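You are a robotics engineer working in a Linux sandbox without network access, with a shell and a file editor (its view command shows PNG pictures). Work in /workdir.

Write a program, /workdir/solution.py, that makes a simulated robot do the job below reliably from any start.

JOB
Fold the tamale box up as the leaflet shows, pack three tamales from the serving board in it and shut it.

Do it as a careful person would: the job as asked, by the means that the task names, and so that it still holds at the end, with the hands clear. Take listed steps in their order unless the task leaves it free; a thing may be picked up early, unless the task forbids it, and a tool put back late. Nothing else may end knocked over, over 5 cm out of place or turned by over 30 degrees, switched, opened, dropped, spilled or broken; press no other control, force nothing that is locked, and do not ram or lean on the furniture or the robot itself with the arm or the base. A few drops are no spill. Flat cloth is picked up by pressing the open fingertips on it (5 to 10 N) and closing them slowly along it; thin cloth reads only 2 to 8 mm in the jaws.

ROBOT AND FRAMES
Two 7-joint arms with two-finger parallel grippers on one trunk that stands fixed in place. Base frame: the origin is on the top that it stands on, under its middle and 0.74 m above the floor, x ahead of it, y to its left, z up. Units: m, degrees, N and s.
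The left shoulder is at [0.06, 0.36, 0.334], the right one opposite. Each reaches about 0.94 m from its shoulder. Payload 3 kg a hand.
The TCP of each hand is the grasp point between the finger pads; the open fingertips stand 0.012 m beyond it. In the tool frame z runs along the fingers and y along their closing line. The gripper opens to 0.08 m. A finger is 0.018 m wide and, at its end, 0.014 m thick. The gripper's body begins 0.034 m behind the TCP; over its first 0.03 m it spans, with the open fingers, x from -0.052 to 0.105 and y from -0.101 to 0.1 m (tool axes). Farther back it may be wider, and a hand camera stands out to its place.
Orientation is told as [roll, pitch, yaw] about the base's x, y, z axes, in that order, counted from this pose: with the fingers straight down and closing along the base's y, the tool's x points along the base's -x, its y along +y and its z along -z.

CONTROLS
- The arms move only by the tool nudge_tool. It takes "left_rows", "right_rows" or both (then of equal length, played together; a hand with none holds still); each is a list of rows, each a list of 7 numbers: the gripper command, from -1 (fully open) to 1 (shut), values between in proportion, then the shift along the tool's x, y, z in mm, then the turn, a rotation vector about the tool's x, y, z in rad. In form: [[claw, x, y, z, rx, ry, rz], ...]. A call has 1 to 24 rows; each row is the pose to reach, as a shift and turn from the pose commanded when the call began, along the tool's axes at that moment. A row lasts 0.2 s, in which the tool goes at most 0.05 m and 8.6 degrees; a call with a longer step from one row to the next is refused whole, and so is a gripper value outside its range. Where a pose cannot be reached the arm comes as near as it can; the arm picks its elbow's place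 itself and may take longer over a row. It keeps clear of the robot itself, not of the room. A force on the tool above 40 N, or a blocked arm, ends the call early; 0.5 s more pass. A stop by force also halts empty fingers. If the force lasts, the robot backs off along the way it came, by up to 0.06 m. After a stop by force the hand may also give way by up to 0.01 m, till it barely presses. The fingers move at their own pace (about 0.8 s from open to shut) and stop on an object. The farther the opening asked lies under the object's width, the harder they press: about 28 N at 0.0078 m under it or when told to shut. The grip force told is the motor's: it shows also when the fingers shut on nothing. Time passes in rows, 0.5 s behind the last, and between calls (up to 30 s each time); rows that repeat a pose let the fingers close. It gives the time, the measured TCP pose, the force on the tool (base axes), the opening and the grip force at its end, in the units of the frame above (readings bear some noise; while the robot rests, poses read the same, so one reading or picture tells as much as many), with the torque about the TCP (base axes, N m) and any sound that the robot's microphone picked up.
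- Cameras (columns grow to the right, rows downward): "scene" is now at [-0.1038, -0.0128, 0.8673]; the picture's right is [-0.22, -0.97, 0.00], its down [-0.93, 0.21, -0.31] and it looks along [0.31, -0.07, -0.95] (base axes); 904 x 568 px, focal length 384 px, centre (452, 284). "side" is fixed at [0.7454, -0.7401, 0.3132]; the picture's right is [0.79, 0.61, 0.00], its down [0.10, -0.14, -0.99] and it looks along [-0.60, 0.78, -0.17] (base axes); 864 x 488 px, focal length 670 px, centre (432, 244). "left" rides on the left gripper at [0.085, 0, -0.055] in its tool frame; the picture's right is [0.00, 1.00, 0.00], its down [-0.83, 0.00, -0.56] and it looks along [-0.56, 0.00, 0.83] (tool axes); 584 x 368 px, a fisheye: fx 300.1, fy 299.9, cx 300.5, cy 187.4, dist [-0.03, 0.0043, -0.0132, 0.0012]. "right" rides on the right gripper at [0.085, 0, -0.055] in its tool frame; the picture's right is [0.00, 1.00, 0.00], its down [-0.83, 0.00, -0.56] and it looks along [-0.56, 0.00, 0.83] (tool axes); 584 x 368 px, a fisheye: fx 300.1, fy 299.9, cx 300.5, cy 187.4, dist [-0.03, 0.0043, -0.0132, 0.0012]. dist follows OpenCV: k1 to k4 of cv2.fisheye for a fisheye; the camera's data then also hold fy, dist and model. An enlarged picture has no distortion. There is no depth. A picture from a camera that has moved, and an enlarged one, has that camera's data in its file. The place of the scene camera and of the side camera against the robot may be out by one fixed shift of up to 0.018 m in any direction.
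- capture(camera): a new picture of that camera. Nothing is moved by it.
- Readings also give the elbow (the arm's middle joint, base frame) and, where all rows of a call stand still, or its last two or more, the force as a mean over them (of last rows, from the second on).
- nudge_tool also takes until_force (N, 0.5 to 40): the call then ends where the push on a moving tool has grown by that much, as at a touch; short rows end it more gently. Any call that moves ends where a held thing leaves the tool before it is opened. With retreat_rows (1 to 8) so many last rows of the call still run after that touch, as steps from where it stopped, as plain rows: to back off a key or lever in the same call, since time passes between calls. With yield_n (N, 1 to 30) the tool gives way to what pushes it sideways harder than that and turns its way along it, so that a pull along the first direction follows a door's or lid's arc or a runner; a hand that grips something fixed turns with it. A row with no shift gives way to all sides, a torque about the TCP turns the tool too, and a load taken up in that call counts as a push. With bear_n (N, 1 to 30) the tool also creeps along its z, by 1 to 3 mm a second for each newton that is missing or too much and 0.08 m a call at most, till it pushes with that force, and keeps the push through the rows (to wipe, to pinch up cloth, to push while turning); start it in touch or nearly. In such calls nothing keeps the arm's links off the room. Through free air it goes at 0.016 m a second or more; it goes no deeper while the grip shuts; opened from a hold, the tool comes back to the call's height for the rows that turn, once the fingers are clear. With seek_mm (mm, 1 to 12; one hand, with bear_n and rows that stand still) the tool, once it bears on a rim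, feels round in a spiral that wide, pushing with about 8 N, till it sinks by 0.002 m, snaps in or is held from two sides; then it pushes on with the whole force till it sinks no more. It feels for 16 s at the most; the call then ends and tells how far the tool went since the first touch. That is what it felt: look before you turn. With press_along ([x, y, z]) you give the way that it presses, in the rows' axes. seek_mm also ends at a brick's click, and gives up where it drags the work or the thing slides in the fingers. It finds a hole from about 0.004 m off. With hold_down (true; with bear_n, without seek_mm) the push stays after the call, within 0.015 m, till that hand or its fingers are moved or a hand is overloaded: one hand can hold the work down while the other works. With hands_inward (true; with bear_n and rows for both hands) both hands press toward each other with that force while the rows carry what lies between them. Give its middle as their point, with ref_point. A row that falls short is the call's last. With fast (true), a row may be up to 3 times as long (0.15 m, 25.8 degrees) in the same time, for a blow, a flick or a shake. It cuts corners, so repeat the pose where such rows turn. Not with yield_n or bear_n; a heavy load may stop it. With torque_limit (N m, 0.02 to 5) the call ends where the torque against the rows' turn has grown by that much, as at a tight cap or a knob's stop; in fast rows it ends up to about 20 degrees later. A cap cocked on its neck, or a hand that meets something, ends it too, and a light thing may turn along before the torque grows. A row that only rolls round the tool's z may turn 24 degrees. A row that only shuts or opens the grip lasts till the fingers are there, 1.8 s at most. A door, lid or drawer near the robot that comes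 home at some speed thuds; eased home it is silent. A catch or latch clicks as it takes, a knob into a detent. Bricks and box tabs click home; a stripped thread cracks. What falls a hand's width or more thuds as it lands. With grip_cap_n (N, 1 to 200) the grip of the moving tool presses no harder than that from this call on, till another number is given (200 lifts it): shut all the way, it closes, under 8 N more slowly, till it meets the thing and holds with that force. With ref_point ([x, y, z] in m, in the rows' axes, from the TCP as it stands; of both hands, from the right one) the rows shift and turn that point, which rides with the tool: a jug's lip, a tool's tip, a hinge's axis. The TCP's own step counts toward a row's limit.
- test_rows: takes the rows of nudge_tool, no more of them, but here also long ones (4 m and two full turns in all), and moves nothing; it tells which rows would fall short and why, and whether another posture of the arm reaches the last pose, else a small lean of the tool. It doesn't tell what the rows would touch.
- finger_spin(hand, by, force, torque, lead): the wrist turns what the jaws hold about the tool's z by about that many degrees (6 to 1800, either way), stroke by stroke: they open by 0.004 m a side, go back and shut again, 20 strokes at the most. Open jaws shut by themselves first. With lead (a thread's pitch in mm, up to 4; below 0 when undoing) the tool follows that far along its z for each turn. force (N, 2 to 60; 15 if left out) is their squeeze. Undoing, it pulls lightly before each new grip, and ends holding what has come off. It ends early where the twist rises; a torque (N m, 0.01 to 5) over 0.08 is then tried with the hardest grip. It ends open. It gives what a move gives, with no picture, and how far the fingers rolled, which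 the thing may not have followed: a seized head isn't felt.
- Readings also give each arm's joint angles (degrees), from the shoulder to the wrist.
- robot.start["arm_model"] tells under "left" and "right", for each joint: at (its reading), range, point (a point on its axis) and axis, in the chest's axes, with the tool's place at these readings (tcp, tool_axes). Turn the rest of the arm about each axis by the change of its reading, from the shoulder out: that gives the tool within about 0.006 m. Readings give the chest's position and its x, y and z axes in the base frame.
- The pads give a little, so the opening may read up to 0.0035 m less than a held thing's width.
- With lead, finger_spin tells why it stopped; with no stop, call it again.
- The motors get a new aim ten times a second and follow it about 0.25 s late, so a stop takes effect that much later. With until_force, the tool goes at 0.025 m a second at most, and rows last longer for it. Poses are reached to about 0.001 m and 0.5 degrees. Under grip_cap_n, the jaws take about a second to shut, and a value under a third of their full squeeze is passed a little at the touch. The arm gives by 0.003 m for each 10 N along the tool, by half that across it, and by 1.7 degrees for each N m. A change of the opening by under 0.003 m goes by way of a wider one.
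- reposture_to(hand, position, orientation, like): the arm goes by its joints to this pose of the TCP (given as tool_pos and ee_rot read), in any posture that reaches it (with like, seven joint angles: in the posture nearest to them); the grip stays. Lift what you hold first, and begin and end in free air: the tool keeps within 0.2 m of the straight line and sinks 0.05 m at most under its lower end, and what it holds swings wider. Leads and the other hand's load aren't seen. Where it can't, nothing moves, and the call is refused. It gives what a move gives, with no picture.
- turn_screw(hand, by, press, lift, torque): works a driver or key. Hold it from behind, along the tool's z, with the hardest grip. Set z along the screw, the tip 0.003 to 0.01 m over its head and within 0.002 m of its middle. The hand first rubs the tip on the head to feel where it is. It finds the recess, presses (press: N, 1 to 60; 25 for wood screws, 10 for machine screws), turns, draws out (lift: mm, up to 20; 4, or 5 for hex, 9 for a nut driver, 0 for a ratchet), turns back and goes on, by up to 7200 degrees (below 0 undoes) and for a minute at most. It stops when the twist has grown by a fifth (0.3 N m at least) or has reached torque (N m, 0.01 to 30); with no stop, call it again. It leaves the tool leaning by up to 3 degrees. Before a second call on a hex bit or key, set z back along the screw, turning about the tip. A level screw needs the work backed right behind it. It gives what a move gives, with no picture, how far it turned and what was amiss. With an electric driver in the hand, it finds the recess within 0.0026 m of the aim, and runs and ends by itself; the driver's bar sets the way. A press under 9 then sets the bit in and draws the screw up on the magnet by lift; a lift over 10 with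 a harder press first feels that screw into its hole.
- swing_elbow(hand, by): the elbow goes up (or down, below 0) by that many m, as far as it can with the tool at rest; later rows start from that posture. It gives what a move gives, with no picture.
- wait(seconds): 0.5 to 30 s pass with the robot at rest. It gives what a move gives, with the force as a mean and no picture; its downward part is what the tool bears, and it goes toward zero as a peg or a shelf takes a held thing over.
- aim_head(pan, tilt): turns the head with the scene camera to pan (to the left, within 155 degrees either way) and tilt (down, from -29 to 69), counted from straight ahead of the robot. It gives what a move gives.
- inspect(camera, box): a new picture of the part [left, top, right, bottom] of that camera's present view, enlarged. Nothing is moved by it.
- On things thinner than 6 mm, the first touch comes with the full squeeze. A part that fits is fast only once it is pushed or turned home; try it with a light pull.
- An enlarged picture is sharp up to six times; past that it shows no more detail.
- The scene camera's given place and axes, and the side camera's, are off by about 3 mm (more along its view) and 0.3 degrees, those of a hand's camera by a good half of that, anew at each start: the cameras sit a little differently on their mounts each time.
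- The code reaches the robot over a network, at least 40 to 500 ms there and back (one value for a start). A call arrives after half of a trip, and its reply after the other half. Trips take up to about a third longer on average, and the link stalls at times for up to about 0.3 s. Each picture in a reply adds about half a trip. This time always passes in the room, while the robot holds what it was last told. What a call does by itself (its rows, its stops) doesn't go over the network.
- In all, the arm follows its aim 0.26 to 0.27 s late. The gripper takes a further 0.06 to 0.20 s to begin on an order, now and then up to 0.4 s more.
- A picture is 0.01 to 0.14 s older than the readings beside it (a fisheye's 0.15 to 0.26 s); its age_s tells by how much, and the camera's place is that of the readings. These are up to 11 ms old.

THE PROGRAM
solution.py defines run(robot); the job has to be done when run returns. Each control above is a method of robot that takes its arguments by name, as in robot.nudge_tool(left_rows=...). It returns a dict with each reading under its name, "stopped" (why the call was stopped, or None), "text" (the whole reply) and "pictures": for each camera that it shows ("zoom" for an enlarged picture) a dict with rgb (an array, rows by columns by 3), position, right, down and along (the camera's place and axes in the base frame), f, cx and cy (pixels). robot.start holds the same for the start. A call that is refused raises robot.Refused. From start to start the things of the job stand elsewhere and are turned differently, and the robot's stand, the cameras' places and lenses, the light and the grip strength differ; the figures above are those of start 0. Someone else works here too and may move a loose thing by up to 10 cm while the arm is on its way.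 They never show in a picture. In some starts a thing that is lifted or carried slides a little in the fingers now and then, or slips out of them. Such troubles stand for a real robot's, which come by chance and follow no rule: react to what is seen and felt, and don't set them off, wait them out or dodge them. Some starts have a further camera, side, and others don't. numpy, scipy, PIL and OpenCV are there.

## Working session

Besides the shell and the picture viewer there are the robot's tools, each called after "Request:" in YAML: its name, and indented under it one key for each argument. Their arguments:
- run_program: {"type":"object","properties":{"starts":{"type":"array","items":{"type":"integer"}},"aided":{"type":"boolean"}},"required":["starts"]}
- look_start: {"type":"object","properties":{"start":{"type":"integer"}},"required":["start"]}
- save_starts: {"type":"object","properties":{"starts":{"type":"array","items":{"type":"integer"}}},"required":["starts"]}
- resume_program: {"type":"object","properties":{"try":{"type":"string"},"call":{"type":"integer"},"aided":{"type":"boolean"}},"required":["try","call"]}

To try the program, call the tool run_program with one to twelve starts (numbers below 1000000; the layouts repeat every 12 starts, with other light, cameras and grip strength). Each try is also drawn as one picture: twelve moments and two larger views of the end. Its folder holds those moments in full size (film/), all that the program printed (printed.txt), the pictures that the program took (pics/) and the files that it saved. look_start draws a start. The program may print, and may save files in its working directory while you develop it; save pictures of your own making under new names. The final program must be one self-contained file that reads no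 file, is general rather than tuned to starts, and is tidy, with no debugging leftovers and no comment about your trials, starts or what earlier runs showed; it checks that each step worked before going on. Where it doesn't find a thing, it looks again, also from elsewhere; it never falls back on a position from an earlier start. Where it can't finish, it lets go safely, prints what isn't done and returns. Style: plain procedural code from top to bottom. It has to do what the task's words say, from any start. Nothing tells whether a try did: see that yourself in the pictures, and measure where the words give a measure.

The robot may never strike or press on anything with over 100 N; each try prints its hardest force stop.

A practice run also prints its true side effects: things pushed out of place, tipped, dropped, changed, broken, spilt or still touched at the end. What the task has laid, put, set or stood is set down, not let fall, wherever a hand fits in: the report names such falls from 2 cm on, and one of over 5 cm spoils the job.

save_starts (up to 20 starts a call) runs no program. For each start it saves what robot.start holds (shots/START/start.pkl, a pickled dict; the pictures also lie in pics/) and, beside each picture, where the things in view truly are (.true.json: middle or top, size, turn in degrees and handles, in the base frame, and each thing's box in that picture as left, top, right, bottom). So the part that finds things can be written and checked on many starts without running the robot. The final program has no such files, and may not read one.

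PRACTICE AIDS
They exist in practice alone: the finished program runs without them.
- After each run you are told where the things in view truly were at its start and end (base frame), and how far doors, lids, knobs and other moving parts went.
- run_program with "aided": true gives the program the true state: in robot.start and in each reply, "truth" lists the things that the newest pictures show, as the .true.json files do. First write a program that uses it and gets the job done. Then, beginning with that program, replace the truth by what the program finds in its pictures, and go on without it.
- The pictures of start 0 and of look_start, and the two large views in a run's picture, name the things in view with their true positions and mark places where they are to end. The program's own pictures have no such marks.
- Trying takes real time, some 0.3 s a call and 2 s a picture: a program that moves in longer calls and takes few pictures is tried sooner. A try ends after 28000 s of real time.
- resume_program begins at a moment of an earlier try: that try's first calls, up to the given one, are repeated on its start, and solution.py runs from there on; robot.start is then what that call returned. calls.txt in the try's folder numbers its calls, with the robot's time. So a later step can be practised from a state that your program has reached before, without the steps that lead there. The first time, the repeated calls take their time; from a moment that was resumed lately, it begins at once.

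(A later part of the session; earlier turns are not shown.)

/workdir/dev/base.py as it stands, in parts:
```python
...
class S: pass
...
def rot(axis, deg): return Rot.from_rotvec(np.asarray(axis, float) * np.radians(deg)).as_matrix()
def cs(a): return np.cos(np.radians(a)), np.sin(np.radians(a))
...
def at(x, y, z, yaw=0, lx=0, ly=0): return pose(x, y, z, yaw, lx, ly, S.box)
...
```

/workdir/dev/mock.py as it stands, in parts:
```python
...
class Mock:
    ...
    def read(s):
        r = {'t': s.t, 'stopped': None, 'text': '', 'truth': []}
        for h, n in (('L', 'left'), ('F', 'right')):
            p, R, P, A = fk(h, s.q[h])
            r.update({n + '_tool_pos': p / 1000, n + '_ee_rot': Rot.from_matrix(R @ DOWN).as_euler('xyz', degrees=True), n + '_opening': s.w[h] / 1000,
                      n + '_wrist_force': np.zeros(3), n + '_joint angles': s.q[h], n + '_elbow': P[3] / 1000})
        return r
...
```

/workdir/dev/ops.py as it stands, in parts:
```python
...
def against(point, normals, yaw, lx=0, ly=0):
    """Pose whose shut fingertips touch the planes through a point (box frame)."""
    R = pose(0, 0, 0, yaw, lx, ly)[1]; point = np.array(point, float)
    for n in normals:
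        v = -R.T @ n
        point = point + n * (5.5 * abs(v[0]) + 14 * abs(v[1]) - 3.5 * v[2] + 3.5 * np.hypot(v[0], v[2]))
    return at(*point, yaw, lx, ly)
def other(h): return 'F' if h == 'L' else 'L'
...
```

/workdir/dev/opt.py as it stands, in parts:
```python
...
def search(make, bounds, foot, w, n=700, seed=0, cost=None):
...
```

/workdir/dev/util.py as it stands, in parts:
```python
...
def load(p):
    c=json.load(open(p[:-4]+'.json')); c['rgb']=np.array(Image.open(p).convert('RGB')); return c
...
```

```bash
cd /workdir; cat dev/mock.py; cat /tmp/mk2.py; cat dev/opt.py; cat /tmp/o6.py; cat dev/mont.py; cat dev/util.py
```

```text
"""kinematic stand-in: python3 dev/mock.py eN [foot] ; prints clearances per tagged move (canonical frame, m=+1)"""
import sys; sys.path.insert(0, '/workdir/dev')
from kin import *
HAND = np.array([[0, y, -57, 23] for y in np.linspace(-77, 77, 9)] + [[0, y, -82, 28] for y in np.linspace(-72, 72, 7)] + [[-36, 0, -60, 17], [90, 0, -62, 16], [65, 0, -72, 9], [40, 0, -82, 12], [-30, -30, -125, 28]], float)
def parts(h, q, w=0):
    p, R, P, A = fk(h, q); out = {}
    def cap(n, a, b, r): out[n] = np.array([np.r_[x, r] for x in np.linspace(a, b, max(2, int(np.linalg.norm(b - a) / 22)))])
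    u = (P[2] - P[1]) / np.linalg.norm(P[2] - P[1]); f = A[4] * np.sign(A[4] @ (P[4] - P[3])); side = -A[5] if h == 'L' else A[5]
    cap('col', P[0] - [0, 0, 300], P[0], 62); cap('l2', P[1] - 60 * A[1], P[1] + 60 * A[1], 60); cap('l3', P[1], P[2] - 70 * u, 60)
    cap('elb', P[3] - 55 * A[3], P[3] + 55 * A[3], 58); cap('fore', P[4] - 310 * f, P[4] - 210 * f, 58)
    cap('strip', P[4] - 200 * f + 70 * side, P[4] - 60 * f + 80 * side, 28); cap('wrist', P[4] + 70 * side, P[4] - 10 * side, 50)
    z = R[:, 2]; cap('l7', p - 260 * z, p - 140 * z, 44)
    H = np.vstack([HAND[:-1], [[0, s * (w / 2 + 7), zz, 9] for s in (1, -1) for zz in (3, -12, -26)]])
    out['hand'] = np.c_[H[:, :3] @ R.T + p, H[:, 3]]
    return out
def flat(d, keys=None):
    keys = keys or list(d); return np.vstack([d[k] for k in keys]), sum(([k] * len(d[k]) for k in keys), [])
def near(a, b):
    D = np.linalg.norm(a[0][:, None, :3] - b[0][None, :, :3], axis=2) - a[0][:, None, 3] - b[0][None, :, 3]
    i, j = np.unravel_index(D.argmin(), D.shape); return D[i, j], a[1][i] + '/' + b[1][j]
POLES = (np.vstack([np.c_[np.linspace([0, 0, 0], [-104, s * 20, 867], 45), np.full(45, 13)] for s in (1, -1)]), [''] * 90)
def clear(q, w, foot, hands='LF'):
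    d = {h: parts(h, q[h], w[h]) for h in 'LF'}; a = {h: flat(d[h]) for h in 'LF'}
    out = {'arms': near(a['L'], a['F'])}
    for h in hands:
        out[h + 'pole'] = near(a[h], POLES)
        out[h + 'self'] = near(flat(d[h], ['strip', 'wrist', 'l7', 'hand']), flat(d[h], ['col', 'l2', 'l3']))
        b = a[h][0]; zc = np.clip((b[:, 2] + 0.5 * (b[:, 0] - foot)) / 1.25, 0, 265)
        e = np.linalg.norm(b[:, :3] - np.c_[foot + 0.5 * zc, np.clip(b[:, 1], -40, 420), zc], axis=1) * np.where((b[:, 0] > foot + 0.5 * b[:, 2]) & (b[:, 2] < 265) & (b[:, 1] > -40), -1, 1) - b[:, 3]
        out[h + 'leaf'] = (e.min(), a[h][1][e.argmin()])
        m = np.minimum(q[h] - LO, HI - q[h]); out[h + 'lim'] = (m.min(), f'j{m.argmin() + 1}')
    return out
LIMIT = {'arms': 35, 'pole': 28, 'self': 53, 'leaf': 12, 'lim': 6}
class Mock:
    class Refused(Exception): pass
    def __init__(s, foot=350):
        s.q = {'L': np.array([25.11, 8.71, 4.27, 111.68, -0.74, 59.64, 29.68]), 'F': np.array([1.94, -18.21, 4.53, 147.43, 1.82, 50.75, 5.11])}
        s.w = {'L': 80, 'F': 80}; s.t = 0; s.foot = foot; s.worst = {}; s.start = s.read()
    def read(s):
        r = {'t': s.t, 'stopped': None, 'text': '', 'truth': []}
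        for h, n in (('L', 'left'), ('F', 'right')):
            p, R, P, A = fk(h, s.q[h])
            r.update({n + '_tool_pos': p / 1000, n + '_ee_rot': Rot.from_matrix(R @ DOWN).as_euler('xyz', degrees=True), n + '_opening': s.w[h] / 1000,
                      n + '_wrist_force': np.zeros(3), n + '_joint angles': s.q[h], n + '_elbow': P[3] / 1000})
        return r
    def note(s, hands):
        for k, v in clear(s.q, s.w, s.foot, hands).items():
            if k not in s.worst or v[0] < s.worst[k][0]: s.worst[k] = v
    def nudge_tool(s, left_rows=None, right_rows=None, **kw):
        rows = {h: r for h, r in (('L', left_rows), ('F', right_rows)) if r}; base = {h: fk(h, s.q[h])[:2] for h in rows}; last = None
        for i in range(len(next(iter(rows.values())))):
            for h in rows:
                r = rows[h][i]; p, R = base[h]; goal = (p + R @ r[1:4], R @ Rot.from_rotvec(r[4:]).as_matrix()); cur = fk(h, s.q[h])[:2]
                n = 1 + int(np.linalg.norm(goal[0] - cur[0]) / 15)
                for t in np.linspace(0, 1, n + 1)[1:]:
                    q = ik(h, between(cur, goal, t), s.q[h])
                    if q is None: s.worst[h + 'lim'] = (-99, 'ik')
                    else: s.q[h] = q
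                s.w[h] = (1 - r[0]) * 40
            s.t += 0.2
            qq = np.r_[s.q['L'], s.q['F']]
            if last is None or np.abs(qq - last).max() > 1.5: s.note(list(rows)); last = qq
        s.note(list(rows)); s.t += 0.9
        return s.read()
    def wait(s, seconds): s.t += seconds + 0.5; return s.read()
    def capture(s, camera): return s.read()
    def swing_elbow(s, hand, by):
        h = 'L' if hand == 'left' else 'F'; goal = fk(h, s.q[h])[:2]; z = lambda q: fk(h, q)[2][3][2]; want = z(s.q[h]) + 1000 * by
        prev = None; extra = {}
        for k in range(150):
            v = np.linalg.svd(jac(h, s.q[h])[2])[2][-1]; v = v * (np.sign(v[6] - v[4]) * -np.sign(by) if prev is None else np.sign(v @ prev)); prev = v
            q = ik(h, goal, s.q[h] + 3 * v)
            if (z(s.q[h]) - want) * np.sign(by) > -5: break
            if by > 0 and z(q) < z(s.q[h]) + 0.15 * (abs(v[0]) < 0.6): extra = {'out of reach': 1}; break
            s.q[h] = q
            if k % 3 == 0: s.note([h])
        s.t += 1.3; return {**s.read(), **extra}
    def reposture_to(s, hand, position, orientation, like):
        h = 'L' if hand == 'left' else 'F'; goal = (1000 * np.array(position), Rot.from_euler('xyz', orientation, degrees=True).as_matrix() @ DOWN)
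        q1 = ik(h, goal, like); q0 = s.q[h]
        a = fk(h, q0)[0]; dev = np.zeros(3)
        for t in np.linspace(0, 1, 20):
            s.q[h] = q0 + t * (q1 - q0); s.note([h]); d = fk(h, s.q[h])[0] - a - t * (goal[0] - a); dev = max(dev, d, key=np.linalg.norm)
        if np.linalg.norm(dev) > 40: print('   wander', np.round(dev))
        s.t += 4; return s.read()
    def report(s):
        bad = [f"{k}={v[0]:.0f}({v[1]})" for k, v in s.worst.items() if v[0] < LIMIT.get(k, LIMIT.get(k[1:]))]
        s.worst = {}; return ' '.join(bad)
if __name__ == '__main__':
    exec(open('/workdir/dev/base.py').read()); exec(open('/workdir/dev/ops.py').read()); exec(open(f'/workdir/dev/{sys.argv[1]}.py').read())
    def show(tag, hands):
        bad = S.robot.report()
        if bad or (tag and len(sys.argv) > 3): print(f"{tag:8s} t={S.last['t']:.0f}", *[f"{h}{np.round(measured(h)[0]).astype(int).tolist()} q{np.round(S.robot.q[h]).astype(int).tolist()}".replace(', ', ',') for h in hands], '!!' * bool(bad), bad)
    def aided_begin(robot): begin(robot, 1); S.box = np.array([139, 133, 6.0]); S.mock = True; S.foot = robot.foot
    def locate(): pass
    def posture(h): pass
    def snap(*a): pass
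    real_slide = slide
    def slide(goal, *a): real_slide(goal, *a); S.box = S.box + (goal - S.box) / 1.1
    main(Mock(float(sys.argv[2]) if len(sys.argv) > 2 else 350))
def main(robot):
    aided_begin(robot); foot = S.foot
    sides(foot); print('EARS'); ears(foot); front_up(-15); front_second(-15); roll(-15, -45)
"""search of two-arm set-ups: make(v) gives {hand: [poses]}; sL, sF are swings (degrees of self-motion) from the highest elbow"""
import sys; sys.path.insert(0, '/workdir/dev')
from mock import *
exec(open('/workdir/dev/base.py').read()); exec(open('/workdir/dev/ops.py').read())
S.model = AM
def posture_at(h, goal, out):
    side = 1 if h == 'L' else -1; p, R = goal
    azimuth = np.degrees(np.arctan2(360 - side * p[1], p[0] - 60))
    yaw = (side * np.degrees(np.arctan2(-R[1, 0], -R[0, 0])) + 250) % 360 - 250
    q = np.array([azimuth - 2 * out, 15 + abs(out) / 2, 2 * out, 150, -out, 30, azimuth + yaw + out], float)
    for k in range(40):
        a, B, P, A = fk(h, q); psi = elbow_out(h, P)
        e = np.r_[(p - a) / 1000, Rot.from_matrix(R @ B.T).as_rotvec(), np.radians(out - psi)]
        if np.linalg.norm(e) < 3e-4: return q
        g = []
        for i in range(7):
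            Q = P.copy(); Q[i + 1:] += 1e-4 * np.cross(A[i], P[i + 1:] - P[i]); g.append(np.radians(elbow_out(h, Q) - psi) / 1e-4 if i < 4 else 0)
        J = np.vstack([np.cross(A, a - P).T / 1000, A.T, g]); d = J.T @ np.linalg.solve(J @ J.T + 1e-5 * np.eye(7), e)
        q += np.degrees(d * min(1, 0.35 / np.abs(d).max()))
    return None
def score(sets, foot, w, show=False):
    """sets: list of {hand: (psi, [poses])}"""
    total = []
    for paths in sets:
        q = {h: posture_at(h, paths[h][1][0], paths[h][0]) for h in 'LF'}; worst = {}; q0 = dict(q)
        if q['L'] is None or q['F'] is None: return -999
        for i in range(max(len(p[1]) for p in paths.values())):
            for h in 'LF':
                P = paths[h][1]
                if 0 < i < len(P):
                    for t in (0.5, 1):
                        q[h] = ik(h, between(P[i - 1], P[i], t), q[h])
                        if q[h] is None: return -999
            for k, v in clear(q, w, foot).items():
                if k not in worst or v[0] < worst[k][0]: worst[k] = v
        total += [(v[0] - LIMIT.get(k, LIMIT.get(k[1:]))) * (2 if 'leaf' in k or 'lim' in k else 1) for k, v in worst.items()]
        if show: print('   ', {h: np.round(q0[h]).astype(int).tolist() for h in 'LF'}, ' '.join(f"{k}={v[0]:.0f}({v[1]})" for k, v in worst.items() if v[0] < 8 + LIMIT.get(k, LIMIT.get(k[1:]))))
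    return -6 * np.log(np.exp(-np.array(total) / 6).sum())
def search(make, bounds, foot, w, n=700, seed=0, cost=None):
    rng = np.random.default_rng(seed); names = list(bounds); lo, hi = np.array([bounds[k] for k in names], float).T
    def f(x, show=False):
        v = dict(zip(names, x)); r = score(make(v), foot, w, show)
        return r - (cost(v) if cost else 0)
    pop = sorted(((f(x), i, x) for i, x in enumerate(lo + (hi - lo) * rng.random((n // 5, len(lo))))), reverse=True)[:8]
    for k in range(n * 4 // 5):
        a, b, c = (pop[i][2] for i in rng.integers(0, len(pop), 3))
        x = np.clip(pop[0][2] * 0.5 + a * 0.5 + 0.7 * (b - c) + (hi - lo) * rng.normal(0, 0.1 * (1 - k / n), len(lo)) * (rng.random(len(lo)) < 0.5), lo, hi)
        pop = sorted(pop + [(f(x), n + k, x)], reverse=True)[:8]
    print(f'foot {foot} score {pop[0][0]:.0f}', {k: int(round(v)) for k, v in zip(names, pop[0][2])}); f(pop[0][2], True)
def arc(s, y, yaw, l0, l1):
    return [against(np.array([s * (86.5 + out), y, z]), [s * X, Z], yaw, s * (l0 + (l1 - l0) * t)) for out, z, t in ((57, 1, 0), (24, 42, 0.55), (-4, 49, 1))]
def misfit(box, foot, farup=False, nearup=False, front=True):
    pts = [(82, -186, 0), (87, -128, 0), (126, 184, 0), (126, 243, 0), (82, 265, 0), (65, 310, 0)] if front else [(87, -76, 0), (126, 184, 0), (126, 243, 0), (82, 265, 0), (65, 310, 0)]
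    side = lambda up: [(112, -109, 45), (108, -128, 37), (90, -128, 3), (112, 112, 45)] if up else [(127, -128, 0), (138, -109, 0), (138, 112, 0)]
    P = np.array([p for p in pts + side(farup)] + [(-x, y, z) for x, y, z in pts + side(nearup)], float)
    P = P @ rot(Z, box[2]).T + [box[0], box[1], 0]
    leaf = np.minimum(P[:, 0] - 0.5 * P[:, 2] - foot + 8, P[:, 1] + 50).max(); board = np.minimum(-124 - P[:, 1], 295 - P[:, 0]).max()
    return max(leaf, 0) + max(board, 0)

def earpath(s, e, h0, h1, deep=True):
    h0 = np.array(h0, float); h1 = np.array(h1, float)
    pts = [(128, 108, 80, 0), (128, 108, 28, 0), (72, 112, 28, 0.4), (52, 72, 28, 0.7)] + [(88, 36, 28, 1), (70, 45, 85, 1)] * deep
    return [at(s * x, e * y, z, *(h0 + (h1 - h0) * t)) for x, y, z, t in pts]
def earpath(s, e, h0, h1, off=13, final=110):
    h0 = np.array(h0, float); h1 = np.array(h1, float)
    return [at(s * (114 + 1.7 * off), e * 106, z, *h0) for z in (90, 28)] + [ear_pose(s, e, off, a, h0 + (h1 - h0) * min(1, a / 90), 36) for a in (10, 60, final)] + [ear_pose(s, e, off, 20, h1, 90)]
import sys; sys.path.insert(0,'/workdir/dev')
exec(open('/workdir/dev/opt.py').read()); exec(open('/workdir/dev/s3.py').read())
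foot=float(sys.argv[1]); kind=sys.argv[2]
def post(s,x,y,z,hand):
    p,R=at(x,y,z,*hand); return p+s*R[:,1]*25,R
def path(s,hand):
    pts=[(130 if s<0 else 112,108,90),(130 if s<0 else 112,108,12)]+[(86.5-42*cs(a)[1],71+42*cs(a)[0],z) for a,z in ((0,16),(55,30),(112,36),(20,90))]
    return [post(s,s*x,-y,z,hand) for x,y,z in pts]
def make(v):
    S.box=np.array([v['cx'],v['cy'],v['yaw']]); out=[]
    if 'n' in kind: out.append({'L':(v['sH'],[wall_pose(1,48,22,v['lean'],-90)]),'F':(v['sN'],path(-1,(v['a'],v['lx'],v['ly'])))})
    if 'f' in kind: out.append({'L':(v['sH'],[wall_pose(1,48,22,0,-90)]),'F':(v['sF'],path(1,(v['b'],v['fx'],v['fy'])))})
    return out
B=dict(cx=(foot-210,foot-105),cy=(55,160),yaw=(-20,30),sH=(0,50))
if 'n' in kind: B.update(sN=(-10,50),lx=(-10,2),ly=(-12,0),lean=(0,10),a=(70,115))
if 'f' in kind: B.update(sF=(-10,50),fx=(-15,5),fy=(-12,0),b=(70,115))
def cost(v): return 2*misfit([v['cx'],v['cy'],v['yaw']],foot,True,True)
print(kind,end=' '); search(make,B,foot,{'F':36,'L':3},n=800,cost=cost,seed=int(sys.argv[3]))
import sys
from PIL import Image
def mont(files,cols=2,w=None,out='/tmp/m.png'):
    ims=[Image.open(f).convert('RGB') for f in files]
    w=w or max(i.width for i in ims)
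    ims=[i.resize((w,int(i.height*w/i.width)),Image.LANCZOS) for i in ims]
    h=max(i.height for i in ims); rows=(len(ims)+cols-1)//cols
    W=Image.new('RGB',(w*cols,h*rows))
    for k,i in enumerate(ims): W.paste(i,((k%cols)*w,(k//cols)*h))
    W.save(out)
if __name__=='__main__': mont(sys.argv[3:],int(sys.argv[1]),int(sys.argv[2]))
import numpy as np, json, cv2
from PIL import Image
def load(p):
    c=json.load(open(p[:-4]+'.json')); c['rgb']=np.array(Image.open(p).convert('RGB')); return c
def project(c,P):
    P=np.asarray(P,float)
    d=P-np.array(c['position']); x=d@np.array(c['right']); y=d@np.array(c['down']); z=d@np.array(c['along'])
    if c.get('model')=='fisheye':
        r=np.hypot(x,y)+1e-12; th=np.arctan2(r,z); k=c['dist']
        td=th*(1+k[0]*th**2+k[1]*th**4+k[2]*th**6+k[3]*th**8)
        return np.stack([c['f']*td*x/r+c['cx'],c['fy']*td*y/r+c['cy']],-1)
    return np.stack([c['f']*x/z+c['cx'],c['f']*y/z+c['cy']],-1)
def rect(c,cx,cy,yaw,xr,yr,res,z=0.003):
    xs=np.arange(xr[0],xr[1],res); ys=np.arange(yr[1],yr[0],-res)
    X,Y=np.meshgrid(xs,ys); a=np.radians(yaw)
    P=np.stack([cx+X*np.cos(a)-Y*np.sin(a),cy+X*np.sin(a)+Y*np.cos(a),X*0+z],-1)
    uv=project(c,P).astype(np.float32)
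    return cv2.remap(c['rgb'],uv[...,0],uv[...,1],cv2.INTER_CUBIC)
```

```bash
cd /workdir; ls runs/063_start7 runs/063_start7/pics runs/063_start7/film; tail -5 runs/063_start7/calls.txt; cat runs/063_start7/printed.txt; ls start0/pics; python3 -c "
import json
for t in json.load(open('shots/7/pics/000_scene.true.json')): print(t)
" | cut -c1-420
```

```text
runs/063_start7:
calls.txt
film
film.png
pics
printed.txt
solution.py

runs/063_start7/film:
00_281s.png
01_281s.png
02_281s.png
03_297s.png
04_297s.png
05_297s.png
06_297s.png
07_297s.png
08_297s.png
09_297s.png
10_297s.png
11_297s.png

runs/063_start7/pics:
173_left.json
173_left.png
128 290.2 s nudge_tool
129 291.6 s nudge_tool
130 294.4 s nudge_tool
131 296.8 s nudge_tool
132 296.9 s capture
shut t=286 F=[-45.0 -71.0 19.8] e=[-1.0 -1.3 -1.0] f=[-0.3 -0.3 11.5] q4,5=146,-42  | front=90 inner=107 Ffe=90 Fs=90 Nfe=90 Ns=89 top=73 box=[227.0 132.0 17.0]
     9.2 37.3 {}
down t=287 F=[-45.0 -71.0 19.7] e=[-1.0 -1.3 1.4] f=[-1.4 -1.6 16.7] q4,5=146,-42  | front=90 inner=107 Ffe=90 Fs=90 Nfe=90 Ns=89 top=73 box=[227.0 132.0 17.0]
     9.2 37.1 {}
down t=289 F=[-45.0 -70.7 19.6] e=[-1.0 -1.0 3.8] f=[-3.2 -5.9 25.8] q4,5=146,-42  | front=90 inner=106 Ffe=90 Fs=90 Nfe=90 Ns=89 top=74 box=[227.0 132.0 17.0]
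     9.2 36.5 {}
down t=290 F=[-45.1 -70.5 19.3] e=[-1.0 -0.8 6.0] f=[-3.9 -7.6 31.6] q4,5=146,-42  | front=90 inner=105 Ffe=90 Fs=90 Nfe=90 Ns=89 top=75 box=[227.0 132.0 17.0]
     9.3 36.5 {}
down t=292 F=[-44.9 -70.1 18.7] e=[-0.8 -0.4 7.9] f=[-1.9 -6.9 35.9] q4,5=146,-43  | front=90 inner=101 Ffe=90 Fs=90 Nfe=90 Ns=89 top=80 box=[227.0 132.0 17.0]
     9.3 37.4 {'heard': 'click, click'}
open t=294 F=[-45.7 -70.6 18.5] e=[-1.6 -0.9 7.7] f=[-0.3 0.3 -0.0] q4,5=146,-43  | front=90 inner=99 Ffe=90 Fs=90 Nfe=90 Ns=89 top=80 box=[226.0 132.0 16.0]
     30.1 0.2 {}
   SNAP front=90 inner=94 Ffe=90 Fs=90 Nfe=90 Ns=89 top=85 box=[226.0 132.0 16.0]
000_left.json
000_left.png
000_right.json
000_right.png
000_scene.json
000_scene.png
000_side.json
000_side.png
time_s
things
```

```bash
cd /workdir; python3 -c "
import json
for t in json.load(open('shots/7/pics/000_scene.true.json'))['things']: print(t)
" | cut -c1-330
```

```text
{'name': 'tamale box', 'centre': [0.139, -0.133, 0.002], 'size': [0.173, 0.148, 0.003], 'yaw': 174.0, 'tilt': 0, 'foot_top_z': [0.0, 0.003], 'box': [453, 282, 518, 351]}
{'name': 'tamale', 'centre': [0.146, 0.195, 0.022], 'size': [0.036, 0.104, 0.02], 'yaw': -180.0, 'tilt': 0, 'foot_top_z': [0.012, 0.032], 'box': [331, 322, 375, 341]}
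{'name': 'tamale box inside', 'top': [0.139, -0.135, 0.003], 'size': [0.146, 0.111], 'yaw': 174.0}
{'name': 'tamale', 'centre': [0.228, 0.195, 0.022], 'size': [0.036, 0.104, 0.02], 'yaw': -175.0, 'tilt': 0, 'foot_top_z': [0.012, 0.032], 'box': [330, 290, 372, 311]}
{'name': 'tamale', 'centre': [0.064, 0.195, 0.022], 'size': [0.036, 0.104, 0.02], 'yaw': 175.0, 'tilt': 0, 'foot_top_z': [0.012, 0.032], 'box': [333, 356, 378, 374]}
{'name': 'box leaflet', 'centre': [0.466, -0.182, 0.133], 'size': [0.42, 0.193, 0.265], 'yaw': -87.0, 'tilt': 0, 'foot_top_z': [0.0, 0.265], 'box': [389, 103, 572, 247]}
{'name': 'door lever', 'centre': [0.772, 0.612, 0.281], 'handles': [[0.694, 0.642, 0.282]], 'moves': 'turns', 'axis': [-1.0, 0.0, 0.0], 'pivot': [0.752, 0.572, 0.28], 'now': -0.0, 'shut_open': [0.0, 40.0]}
{'name': 'tamale box left front ear', 'centre': [0.261, -0.045, 0.002], 'handles': [[0.253, -0.021, 0.002]], 'moves': 'turns', 'axis': [1.0, -0.1, 0.0], 'pivot': [0.259, -0.074, 0.002], 'now': -0.0, 'shut_open': [90.0, 0.0], 'box': [431, 267, 454, 285]}
{'name': 'serving board', 'centre': [0.146, 0.195, 0.006], 'size': [0.13, 0.26, 0.012], 'yaw': -90.0, 'tilt': 0, 'foot_top_z': [0.0, 0.012], 'box': [326, 280, 386, 390]}
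{'name': 'tamale box left side', 'centre': [0.252, -0.144, 0.002], 'moves': 'turns', 'axis': [-0.1, -1.0, 0.0], 'pivot': [0.225, -0.142, 0.002], 'now': -0.0, 'shut_open': [90.0, 0.0], 'box': [453, 264, 508, 285]}
```

View /workdir/runs/063_start7/film.png

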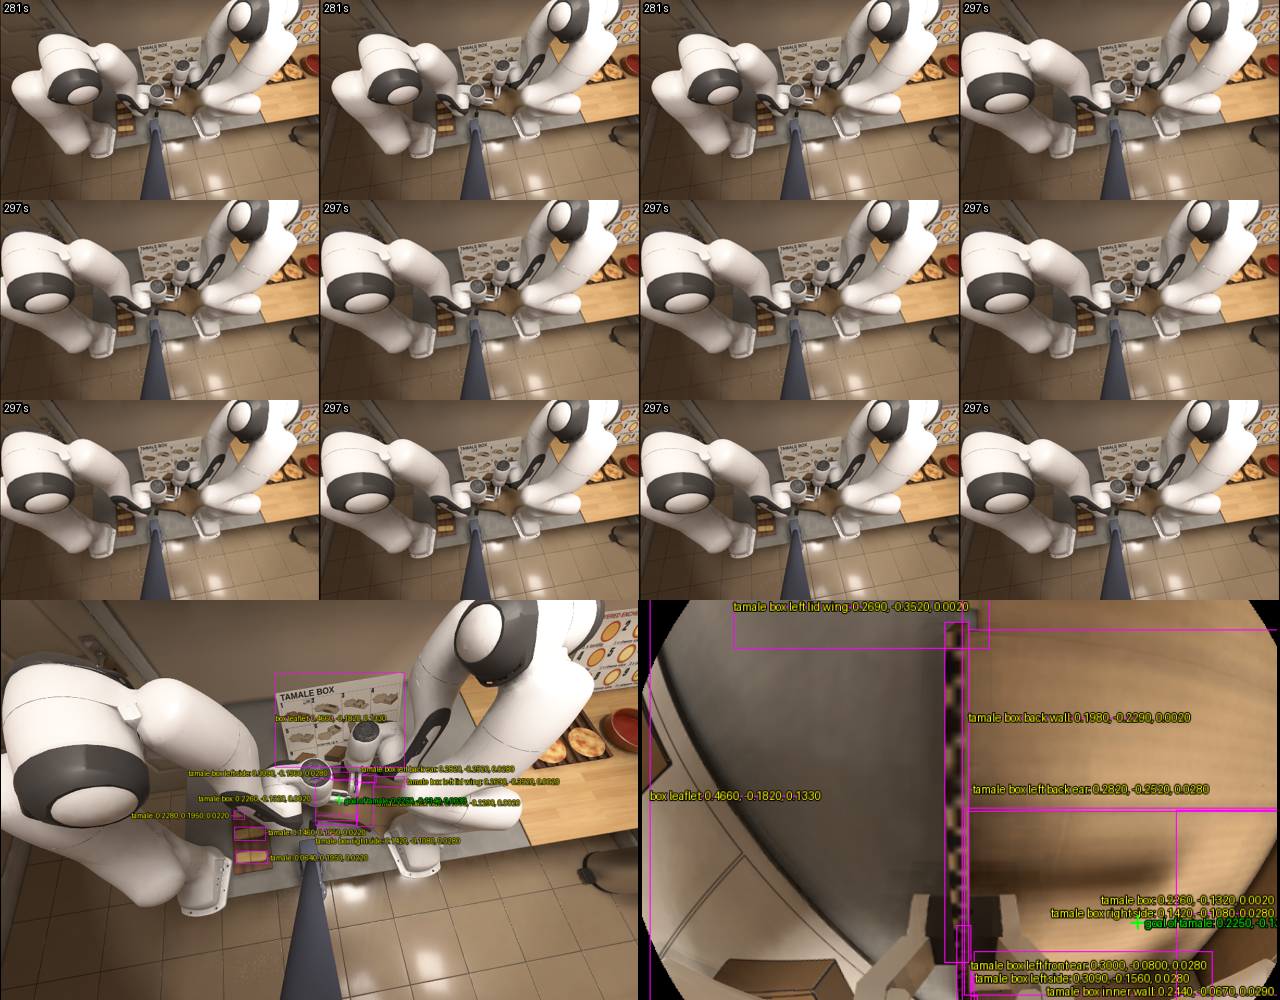

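```bash
cd /workdir; export OMP_NUM_THREADS=1; cat > /tmp/o7.py <<'E'
import sys; sys.path.insert(0,'/workdir/dev')
exec(open('/workdir/dev/opt.py').read())
foot=float(sys.argv[1]); kind=sys.argv[2]; h=sys.argv[3]; pyaw=float(sys.argv[4])
def misfit(box):
    pts=[(88,-77,0),(126,184,0),(126,243,0),(82,265,0),(65,310,0)]
    P=np.array(pts+[(-x,y,z) for x,y,z in pts],float)@rot(Z,box[2]).T+[box[0],box[1],0]
    leaf=np.minimum(P[:,0]-foot+8,P[:,1]+50).max(); board=np.minimum(-122-P[:,1],295-P[:,0]).max()
    return max(leaf,0)+max(board,0)
def path(H,u,w,h0,h1):
    H=np.array([*H,0.]); h0=np.array(h0,float); h1=np.array(h1,float)
    def lie(a,r=32):
        c,n=cs(a); return against(H+u*(r*c+1.5*n)+Z*(1.5+r*n-1.5*c),[u*n-Z*c],*h1)
    return [against(H+u*(w+5)+Z,[u,Z],*h0),against(H+u*.55*w+Z*.8*w,[u,Z],*(h0+h1)/2),against(H+Z*.55*w,[u,Z],*h1),lie(128),lie(160)]
def make(v):
    S.box=np.array([v['cx'],v['cy'],v['yaw']])
    if kind=='t': p=path((v['py'],265),Y,45,(pyaw,v['ly'],v['l0']),(pyaw,v['ly'],v['l1']))
    else:
        s=1 if kind=='f' else -1
        p=path((s*82,v['py']),s*X,44,(pyaw,s*v['l0'],v['ly']),(pyaw,s*v['l1'],v['ly']))
    return [{h:(v['sP'],p),other(h):(v['sH'],[at(v['hx'],v['hy'],3,v['hyaw'],v['hlx'],v['hly'])])}]
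B=dict(cx=(120,foot-100),cy=(-60,40),yaw=(-25,25),sP=(-10,50),sH=(-10,50),hx=(-60,60),hy=(150,240),hlx=(-15,15),hly=(-15,15),ly=(-12,12),l0=(-15 if pyaw==0 and kind!='t' else 0,20),l1=(-5,28))
B['hyaw']=(-20,110) if h=='L' else (-110,20)
B['py']=(-45,45) if kind=='t' else (195,232)
if kind=='f': B['hx']=(-60,10)
if kind=='n': B['hx']=(-10,60)
if kind=='t': B['hy']=(150,200)
def cost(v): return 2*misfit([v['cx'],v['cy'],v['yaw']])
print(kind,h,pyaw,end=' '); search(make,B,foot,{h:0,other(h):30},n=800,cost=cost,seed=1)
E
(for a in "f L 0" "f L -90" "t L 0" "t L -90"; do python3 /tmp/o7.py 350 $a; done > /tmp/a.txt 2>&1 &) ; for a in "n F 0" "n F 90" "t F 0" "t F 90"; do python3 /tmp/o7.py 350 $a; done; sleep 10; cat /tmp/a.txt
```

```text
n F 0.0 foot 350.0 score -6 {'cx': 248, 'cy': -19, 'yaw': 10, 'sP': 12, 'sH': 18, 'hx': 53, 'hy': 215, 'hlx': 14, 'hly': -15, 'ly': 1, 'l0': -6, 'l1': 14, 'hyaw': -43, 'py': 205}
    {'L': [-21, 24, 45, 161, -46, 31, 35], 'F': [64, 34, 21, 129, -15, 23, 86]} arms=35(hand/hand) Llim=13(j4) Fpole=26(wrist/) Flim=11(j7)
n F 90.0 foot 350.0 score 2 {'cx': 192, 'cy': -30, 'yaw': 2, 'sP': 42, 'sH': 50, 'hx': 60, 'hy': 151, 'hlx': 10, 'hly': 0, 'ly': 12, 'l0': 14, 'l1': 28, 'hyaw': -77, 'py': 209}
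    {'L': [-41, 53, 62, 157, -85, 42, 26], 'F': [45, 55, 53, 113, -65, 65, 46]} arms=40(hand/hand)
t F 0.0 foot 350.0 score -7 {'cx': 120, 'cy': -18, 'yaw': -19, 'sP': 16, 'sH': -10, 'hx': -60, 'hy': 150, 'hlx': -4, 'hly': -10, 'ly': 12, 'l0': 15, 'l1': 28, 'hyaw': -38, 'py': 45}
    {'L': [132, 21, -25, 170, 76, 5, -26], 'F': [55, 58, 19, 77, -6, 62, 89]} arms=36(hand/hand) Lpole=32(strip/) Llim=4(j4)
t F 90.0 foot 350.0 score -5 {'cx': 124, 'cy': -23, 'yaw': -13, 'sP': 27, 'sH': -10, 'hx': -58, 'hy': 151, 'hlx': -5, 'hly': -9, 'ly': 12, 'l0': 10, 'l1': 19, 'hyaw': 20, 'py': 45}
    {'L': [135, 20, -26, 169, 75, 5, 41], 'F': [47, 58, 31, 84, -20, 56, 3]} arms=41(l2/wrist) Lpole=35(wrist/) Llim=5(j4) Fleaf=19(hand)
f L 0.0 foot 350.0 score 5 {'cx': 175, 'cy': -36, 'yaw': 0, 'sP': 17, 'sH': 47, 'hx': -55, 'hy': 150, 'hlx': 10, 'hly': -15, 'ly': -10, 'l0': -3, 'l1': 28, 'hyaw': 40, 'py': 222}
    {'L': [-19, 24, 43, 158, -80, 28, 100], 'F': [9, 58, 54, 135, -95, 26, 100]} Lleaf=20(hand) Llim=13(j4)
f L -90.0 foot 350.0 score -6 {'cx': 129, 'cy': -42, 'yaw': 2, 'sP': 11, 'sH': 34, 'hx': -40, 'hy': 150, 'hlx': -5, 'hly': -15, 'ly': -12, 'l0': 0, 'l1': 28, 'hyaw': 78, 'py': 225}
    {'L': [-5, 19, 33, 163, -71, 22, 10], 'F': [26, 45, 50, 138, -104, 30, 82]} arms=38(hand/hand) Lleaf=13(hand) Llim=6(j4)
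t L 0.0 foot 350.0 score -4 {'cx': 149, 'cy': -20, 'yaw': -17, 'sP': 5, 'sH': 19, 'hx': -56, 'hy': 158, 'hlx': -5, 'hly': -5, 'ly': 12, 'l0': 20, 'l1': 25, 'hyaw': 55, 'py': 45}
    {'L': [-5, 13, 20, 167, 50, 20, -50], 'F': [44, 37, 32, 129, -63, 26, 91]} Lleaf=18(hand) Llim=4(j4)
t L -90.0 foot 350.0 score -10 {'cx': 167, 'cy': -28, 'yaw': -12, 'sP': -7, 'sH': -1, 'hx': -33, 'hy': 152, 'hlx': -5, 'hly': -11, 'ly': -5, 'l0': 16, 'l1': 25, 'hyaw': 53, 'py': 44}
    {'L': [54, 14, -26, 168, 118, 23, -191], 'F': [72, 30, -1, 136, -57, 3, 86]} Lself=58(hand/col) Lleaf=13(hand) Llim=2(j4)
```

```bash
cd /workdir; export OMP_NUM_THREADS=1; python3 - <<'E'
s=open('/tmp/o7.py').read()
s=s.replace("at(v['hx'],v['hy'],3","at(v['hx'],v['py']+v['hy'],3").replace("hy=(150,240)","hy=(-12,12)").replace("(195,232)","(192,232)").replace("n=800","n=1000").replace("B['hx']=(-60,10)","B['hx']=(-62,-20)").replace("B['hx']=(-10,60)","B['hx']=(20,62)").replace("cy=(-60,40)","cy=(-48,20)")
open('/tmp/o8.py','w').write(s)
E
(for a in "350 f L 0" "350 f L -90" "320 f L 0" "320 f L -90"; do python3 /tmp/o8.py $a; done > /tmp/a.txt 2>&1 &) ; for a in "350 n F 0" "350 n F 90" "320 n F 0" "320 n F 90"; do python3 /tmp/o8.py $a; done; sleep 15; cat /tmp/a.txt
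```

```text
n F 0.0 foot 350.0 score -8 {'cx': 248, 'cy': -18, 'yaw': 10, 'sP': 11, 'sH': 29, 'hx': 49, 'hy': 1, 'hlx': 12, 'hly': 11, 'ly': 10, 'l0': 0, 'l1': 18, 'hyaw': -46, 'py': 195}
    {'L': [-43, 37, 44, 163, -90, 12, 53], 'F': [68, 34, 19, 125, -23, 35, 95]} arms=32(hand/hand) Lself=56(strip/l2) Llim=11(j4) Fpole=29(wrist/) Flim=7(j7)
n F 90.0 foot 350.0 score -4 {'cx': 174, 'cy': -15, 'yaw': -4, 'sP': 38, 'sH': 27, 'hx': 62, 'hy': 2, 'hlx': 15, 'hly': -15, 'ly': 4, 'l0': 10, 'l1': 28, 'hyaw': -54, 'py': 208}
    {'L': [-29, 31, 55, 160, -59, 40, 25], 'F': [46, 53, 49, 113, -65, 55, 49]} arms=32(hand/hand)
n F 0.0 foot 320.0 score -10 {'cx': 185, 'cy': -39, 'yaw': 2, 'sP': 19, 'sH': 35, 'hx': 62, 'hy': 1, 'hlx': 14, 'hly': 15, 'ly': 7, 'l0': -11, 'l1': 5, 'hyaw': -41, 'py': 200}
    {'L': [-45, 42, 46, 163, -90, 14, 51], 'F': [56, 38, 31, 126, -16, 30, 95]} arms=29(l2/l7) Lself=53(strip/l2) Lleaf=14(hand) Llim=11(j4) Fpole=31(wrist/) Flim=11(j7)
n F 90.0 foot 320.0 score -0 {'cx': 142, 'cy': -23, 'yaw': -7, 'sP': 48, 'sH': 34, 'hx': 62, 'hy': -12, 'hlx': 15, 'hly': -15, 'ly': 6, 'l0': 15, 'l1': 28, 'hyaw': 20, 'py': 204}
    {'L': [-27, 37, 59, 158, -63, 45, 105], 'F': [45, 60, 57, 110, -71, 68, 58]} arms=35(hand/hand)
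f L 0.0 foot 350.0 score 3 {'cx': 168, 'cy': -36, 'yaw': 3, 'sP': -8, 'sH': 8, 'hx': -62, 'hy': 1, 'hlx': -15, 'hly': -11, 'ly': 11, 'l0': 7, 'l1': 28, 'hyaw': 48, 'py': 194}
    {'L': [72, 19, -25, 158, 90, 20, -36], 'F': [68, 33, 14, 130, -78, 19, 102]} Llim=9(j4)
f L -90.0 foot 350.0 score -10 {'cx': 171, 'cy': -27, 'yaw': 13, 'sP': -7, 'sH': 21, 'hx': -61, 'hy': 0, 'hlx': -15, 'hly': -11, 'ly': 11, 'l0': 2, 'l1': 28, 'hyaw': 47, 'py': 203}
    {'L': [73, 18, -23, 162, 120, 15, -145], 'F': [50, 38, 34, 129, -90, 28, 100]} arms=40(hand/hand) Lleaf=14(hand) Llim=2(j4)
f L 0.0 foot 320.0 score -3 {'cx': 152, 'cy': -26, 'yaw': 4, 'sP': -8, 'sH': 30, 'hx': -61, 'hy': -4, 'hlx': -15, 'hly': -12, 'ly': 12, 'l0': 6, 'l1': 28, 'hyaw': 56, 'py': 193}
    {'L': [77, 18, -27, 161, 102, 20, -45], 'F': [40, 44, 45, 129, -95, 38, 99]} Lleaf=16(hand) Llim=6(j4)
f L -90.0 foot 320.0 score -17 {'cx': 143, 'cy': -25, 'yaw': 12, 'sP': -5, 'sH': 17, 'hx': -62, 'hy': 11, 'hlx': -2, 'hly': 10, 'ly': 10, 'l0': 0, 'l1': 28, 'hyaw': 16, 'py': 194}
    {'L': [69, 17, -15, 161, 132, 11, -155], 'F': [63, 38, 28, 121, -35, 40, 90]} arms=25(hand/hand) Lself=52(hand/col) Lleaf=10(hand) Llim=1(j4) Fpole=28(wrist/)
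```

```bash
cd /workdir; export OMP_NUM_THREADS=1; cat > /tmp/o9.py <<'E'
import sys; sys.path.insert(0,'/workdir/dev')
exec(open('/workdir/dev/opt.py').read())
foot=float(sys.argv[1]); kind=sys.argv[2]
def misfit(box):
    pts=[(88,-77,0),(126,184,0),(126,243,0),(82,265,0),(65,310,0)]
    P=np.array(pts+[(-x,y,z) for x,y,z in pts],float)@rot(Z,box[2]).T+[box[0],box[1],0]
    leaf=np.minimum(P[:,0]-foot+8,P[:,1]+50).max(); board=np.minimum(-122-P[:,1],295-P[:,0]).max()
    return max(leaf,0)+max(board,0)+max(0,125-(box[0]-0.3*abs(box[2])))
def post(s,x,y,z,hand):
    p,R=at(x,y,z,*hand); return p-s*np.sign(R[:,1]@rot(Z,S.box[2])@X)*R[:,1]*27,R
def path(s,hand):
    pts=[(132 if s<0 else 114,108,90),(132 if s<0 else 114,108,12)]+[(86.5-42*cs(a)[1],71+42*cs(a)[0],z) for a,z in ((0,16),(55,30),(112,36),(20,90))]
    return [post(s,s*x,y,z,hand) for x,y,z in pts]
def make(v):
    S.box=np.array([v['cx'],v['cy'],v['yaw']]); out=[]; hold=(v['sH'],[at(v['hx'],-71,24,0,v['hlx'],0)])
    if 'n' in kind: out.append({'F':hold,'L':(v['sN'],path(-1,(v['a'],v['lx'],v['ly'])))})
    if 'f' in kind: out.append({'F':hold,'L':(v['sF'],path(1,(v['b'],v['fx'],v['fy'])))})
    return out
B=dict(cx=(foot-210,foot-105),cy=(-45,80),yaw=(-20,20),sH=(0,50),hx=(-40,40),hlx=(-10,10))
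if 'n' in kind: B.update(sN=(-10,50),lx=(-10,2),ly=(0,12),a=(-110,-70))
if 'f' in kind: B.update(sF=(-10,50),fx=(-15,5),fy=(0,12),b=(-110,-70))
def cost(v): return 2*misfit([v['cx'],v['cy'],v['yaw']])
print(kind,end=' '); search(make,B,foot,{'F':9,'L':40},n=800,cost=cost,seed=1)
E
(for a in "350 f" "320 f" "320 nf"; do python3 /tmp/o9.py $a; done > /tmp/a.txt 2>&1 &) ; for a in "350 n" "320 n" "350 nf"; do python3 /tmp/o9.py $a; done; sleep 15; cat /tmp/a.txt
```

```text
n foot 350.0 score -12 {'cx': 245, 'cy': -30, 'yaw': 9, 'sH': 6, 'hx': 40, 'hlx': 7, 'sN': 8, 'lx': -10, 'ly': 1, 'a': -73}
    {'L': [-66, 12, 138, 171, -51, 23, 56], 'F': [20, 16, 23, 158, -11, 13, 44]} arms=35(hand/hand) Lpole=22(hand/) Lself=57(wrist/l2) Llim=2(j4)
n foot 320.0 score -17 {'cx': 193, 'cy': -26, 'yaw': 2, 'sH': 18, 'hx': 38, 'hlx': 10, 'sN': 8, 'lx': -10, 'ly': 0, 'a': -76}
    {'L': [-67, 15, 145, 174, -50, 24, 53], 'F': [-11, 23, 49, 161, -46, 16, 81]} arms=30(hand/hand) Lpole=21(hand/) Lself=47(strip/l3) Llim=-0(j4) Flim=13(j4)
nf foot 350.0 score -20 {'cx': 217, 'cy': -39, 'yaw': 1, 'sH': 25, 'hx': 40, 'hlx': 10, 'sN': 7, 'lx': -10, 'ly': 1, 'a': -73, 'sF': 6, 'fx': -15, 'fy': 12, 'b': -89}
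    {'L': [-70, 13, 144, 173, -52, 22, 51], 'F': [-24, 29, 55, 159, -56, 23, 84]} arms=36(hand/hand) Lpole=21(hand/) Lself=52(strip/l3) Llim=1(j4)
    {'L': [-6, 10, 42, 155, -107, 6, 52], 'F': [-24, 29, 55, 159, -56, 23, 84]} arms=19(hand/hand) Lleaf=10(hand)
f foot 350.0 score -13 {'cx': 217, 'cy': -15, 'yaw': 16, 'sH': 4, 'hx': -40, 'hlx': -3, 'sF': 9, 'fx': 5, 'fy': 5, 'b': -101}
    {'L': [-83, 10, 124, 172, -9, 13, -34], 'F': [31, 14, 15, 163, -81, 5, 110]} arms=27(hand/hand) Lleaf=12(hand) Llim=2(j4) Flim=9(j7)
f foot 320.0 score -15 {'cx': 192, 'cy': -19, 'yaw': 20, 'sH': 7, 'hx': -40, 'hlx': -3, 'sF': 13, 'fx': 5, 'fy': 0, 'b': -104}
    {'L': [-78, 15, 119, 172, -27, 20, -16], 'F': [20, 15, 27, 164, -86, 8, 112]} arms=24(hand/hand) Lself=60(wrist/l2) Lleaf=13(hand) Llim=2(j4) Fself=58(strip/l3) Flim=7(j7)
nf foot 320.0 score -34 {'cx': 161, 'cy': -15, 'yaw': 16, 'sH': 31, 'hx': 37, 'hlx': 6, 'sN': 3, 'lx': 0, 'ly': 7, 'a': -86, 'sF': 1, 'fx': 0, 'fy': 5, 'b': -109}
    {'L': [-71, 8, 156, 175, -41, 7, 56], 'F': [-20, 35, 60, 157, -72, 29, 92]} arms=18(hand/hand) Lpole=7(hand/) Lself=38(strip/l2) Llim=-1(j4)
    {'L': [61, -11, -3, 179, 5, 7, -40], 'F': [-20, 35, 60, 157, -72, 29, 92]} arms=4(hand/hand) Lself=45(wrist/l2) Llim=-5(j4)
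```

```bash
cd /workdir; export OMP_NUM_THREADS=1; cat > /tmp/o9.py <<'E'
import sys; sys.path.insert(0,'/workdir/dev')
exec(open('/workdir/dev/opt.py').read())
foot=float(sys.argv[1]); kind=sys.argv[2]; var=sys.argv[3]
h='F' if var=='lid' else 'L'
def misfit(box):
    pts=[(88,-77,0),(126,184,0),(126,243,0),(82,265,0),(65,310,0)]
    P=np.array(pts+[(-x,y,z) for x,y,z in pts],float)@rot(Z,box[2]).T+[box[0],box[1],0]
    leaf=np.minimum(P[:,0]-foot+8,P[:,1]+50).max(); board=np.minimum(-122-P[:,1],295-P[:,0]).max()
    return max(leaf,0)+max(board,0)+max(0,135-(box[0]-0.3*abs(box[2])))
def ear(s,a,hand,z=24,r=38):
    c,n=cs(a); return against([s*(86.5-r*n),72+r*c,z],[np.array([s*c,n,0])],*hand)
def path(s,hand):
    a0=-35 if s<0 else -12
    return [ear(s,a0,hand,80)]+[ear(s,a,hand) for a in (a0,60,110,160)]+[ear(s,80,hand,80)]
def make(v):
    S.box=np.array([v['cx'],v['cy'],v['yaw']]); out=[]
    hold=(v['sH'],[{'lid':lambda:at(v['hx'],v['hy'],3,v['hyaw']),'front':lambda:at(v['hx'],-71,24,0,v['hlx'],0),'near':lambda:at(-86.5,-40,24,90,0,v['hlx']),'far':lambda:at(86.5,-40,24,90,0,v['hlx'])}[var]()])
    if 'n' in kind: out.append({other(h):hold,h:(v['sN'],path(-1,(v['a'],v['lx'],v['ly'])))})
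    if 'f' in kind: out.append({other(h):hold,h:(v['sF'],path(1,(v['b'],v['fx'],v['fy'])))})
    return out
B=dict(cx=(foot-210,foot-105),cy=(-45,80),yaw=(-20,20),sH=(-10,50))
if var=='lid': B.update(hx=(-30,60),hy=(150,250),hyaw=(-110,20))
else: B.update(hx=(-45,45),hlx=(-12,12))
Y_=(-30,110) if h=='F' else (-200,30)
if 'n' in kind: B.update(sN=(-10,50),lx=(-12,12),ly=(-12,12),a=Y_)
if 'f' in kind: B.update(sF=(-10,50),fx=(-12,12),fy=(-12,12),b=Y_)
def cost(v): return 2*misfit([v['cx'],v['cy'],v['yaw']])
print(kind,var,end=' '); search(make,B,foot,{h:0,other(h):60 if var=='lid' else 9},n=800,cost=cost,seed=1)
E
(for a in "350 f lid" "350 f front" "350 f near" ; do python3 /tmp/o9.py $a; done > /tmp/a.txt 2>&1 &) ; for a in "350 n lid" "350 n front" "350 n far"; do python3 /tmp/o9.py $a; done; sleep 15; cat /tmp/a.txt
```

```text
n lid foot 350.0 score 7 {'cx': 209, 'cy': -5, 'yaw': 1, 'sH': 4, 'hx': 48, 'hy': 221, 'hyaw': -107, 'sN': 47, 'lx': 8, 'ly': -6, 'a': 77}
    {'L': [4, 19, 11, 163, -109, 4, 17], 'F': [1, 50, 72, 144, -72, 39, 53]} Llim=11(j4)
n front foot 350.0 score 7 {'cx': 245, 'cy': -26, 'yaw': 10, 'sH': 35, 'hx': 45, 'hlx': 12, 'sN': 0, 'lx': -11, 'ly': -10, 'a': -37}
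    {'L': [97, -1, -13, 162, -20, 31, 77], 'F': [-29, 40, 60, 149, -58, 37, 73]} Llim=11(j4)
n far foot 350.0 score -9 {'cx': 196, 'cy': -6, 'yaw': -4, 'sH': 16, 'hx': 20, 'hlx': -8, 'sN': 9, 'lx': -7, 'ly': -11, 'a': -77}
    {'L': [-48, 12, 129, 171, -38, 31, 36], 'F': [-1, 26, 37, 152, -80, 9, 26]} arms=38(hand/hand) Lpole=28(hand/) Llim=3(j4)
f lid foot 350.0 score 7 {'cx': 156, 'cy': -26, 'yaw': -12, 'sH': 4, 'hx': 41, 'hy': 250, 'hyaw': -99, 'sF': 21, 'fx': -12, 'fy': -11, 'b': 75}
    {'L': [6, 19, 11, 163, -109, 4, 13], 'F': [0, 26, 54, 143, -80, 26, 61]} Llim=11(j4)
f front foot 350.0 score 5 {'cx': 199, 'cy': -17, 'yaw': 20, 'sH': -7, 'hx': -45, 'hlx': -4, 'sF': 36, 'fx': 12, 'fy': -11, 'b': -154}
    {'L': [-49, 37, 82, 158, -47, 47, -56], 'F': [111, 17, -24, 163, 89, 3, -21]} Flim=11(j4)
f near foot 350.0 score 7 {'cx': 163, 'cy': -34, 'yaw': 3, 'sH': 14, 'hx': 10, 'hlx': -11, 'sF': 34, 'fx': 12, 'fy': -2, 'b': -138}
    {'L': [-41, 34, 78, 156, -47, 38, -54], 'F': [23, 21, 41, 160, -127, 10, 95]} Llim=14(j4) Flim=14(j4)
```

```bash
cd /workdir; export OMP_NUM_THREADS=1; sed -i "s/B.update(hx=(-30,60),hy=(150,250),hyaw=(-110,20))/B.update(hx=(-10,45),hy=(170,240),hyaw=(-115,-60))/; s/Y_=(-30,110) if/Y_=(55,100) if/" /tmp/o9.py; (python3 /tmp/o9.py 320 nf lid > /tmp/a.txt 2>&1 &) ; python3 /tmp/o9.py 360 nf lid; sleep 8; cat /tmp/a.txt
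```

```text
nf lid foot 360.0 score 1 {'cx': 178, 'cy': -25, 'yaw': -9, 'sH': 4, 'hx': 9, 'hy': 239, 'hyaw': -88, 'sN': 46, 'lx': 9, 'ly': -7, 'a': 88, 'sF': 43, 'fx': -11, 'fy': -6, 'b': 86}
    {'L': [9, 19, 12, 164, -117, 4, 39], 'F': [2, 49, 71, 145, -77, 36, 57]} Llim=10(j4)
    {'L': [9, 19, 12, 164, -117, 4, 39], 'F': [-14, 46, 70, 138, -84, 47, 42]} Llim=10(j4)
nf lid foot 320.0 score -8 {'cx': 160, 'cy': -12, 'yaw': -4, 'sH': 5, 'hx': 33, 'hy': 239, 'hyaw': -82, 'sN': 45, 'lx': 12, 'ly': -12, 'a': 87, 'sF': -3, 'fx': -12, 'fy': -4, 'b': 72}
    {'L': [5, 18, 14, 165, -125, 5, 58], 'F': [4, 49, 69, 146, -82, 29, 59]} Llim=9(j4) Fpole=25(hand/)
    {'L': [5, 18, 14, 165, -125, 5, 58], 'F': [75, 16, -11, 142, -26, 15, 21]} arms=40(hand/hand) Llim=9(j4) Fleaf=13(hand)
```

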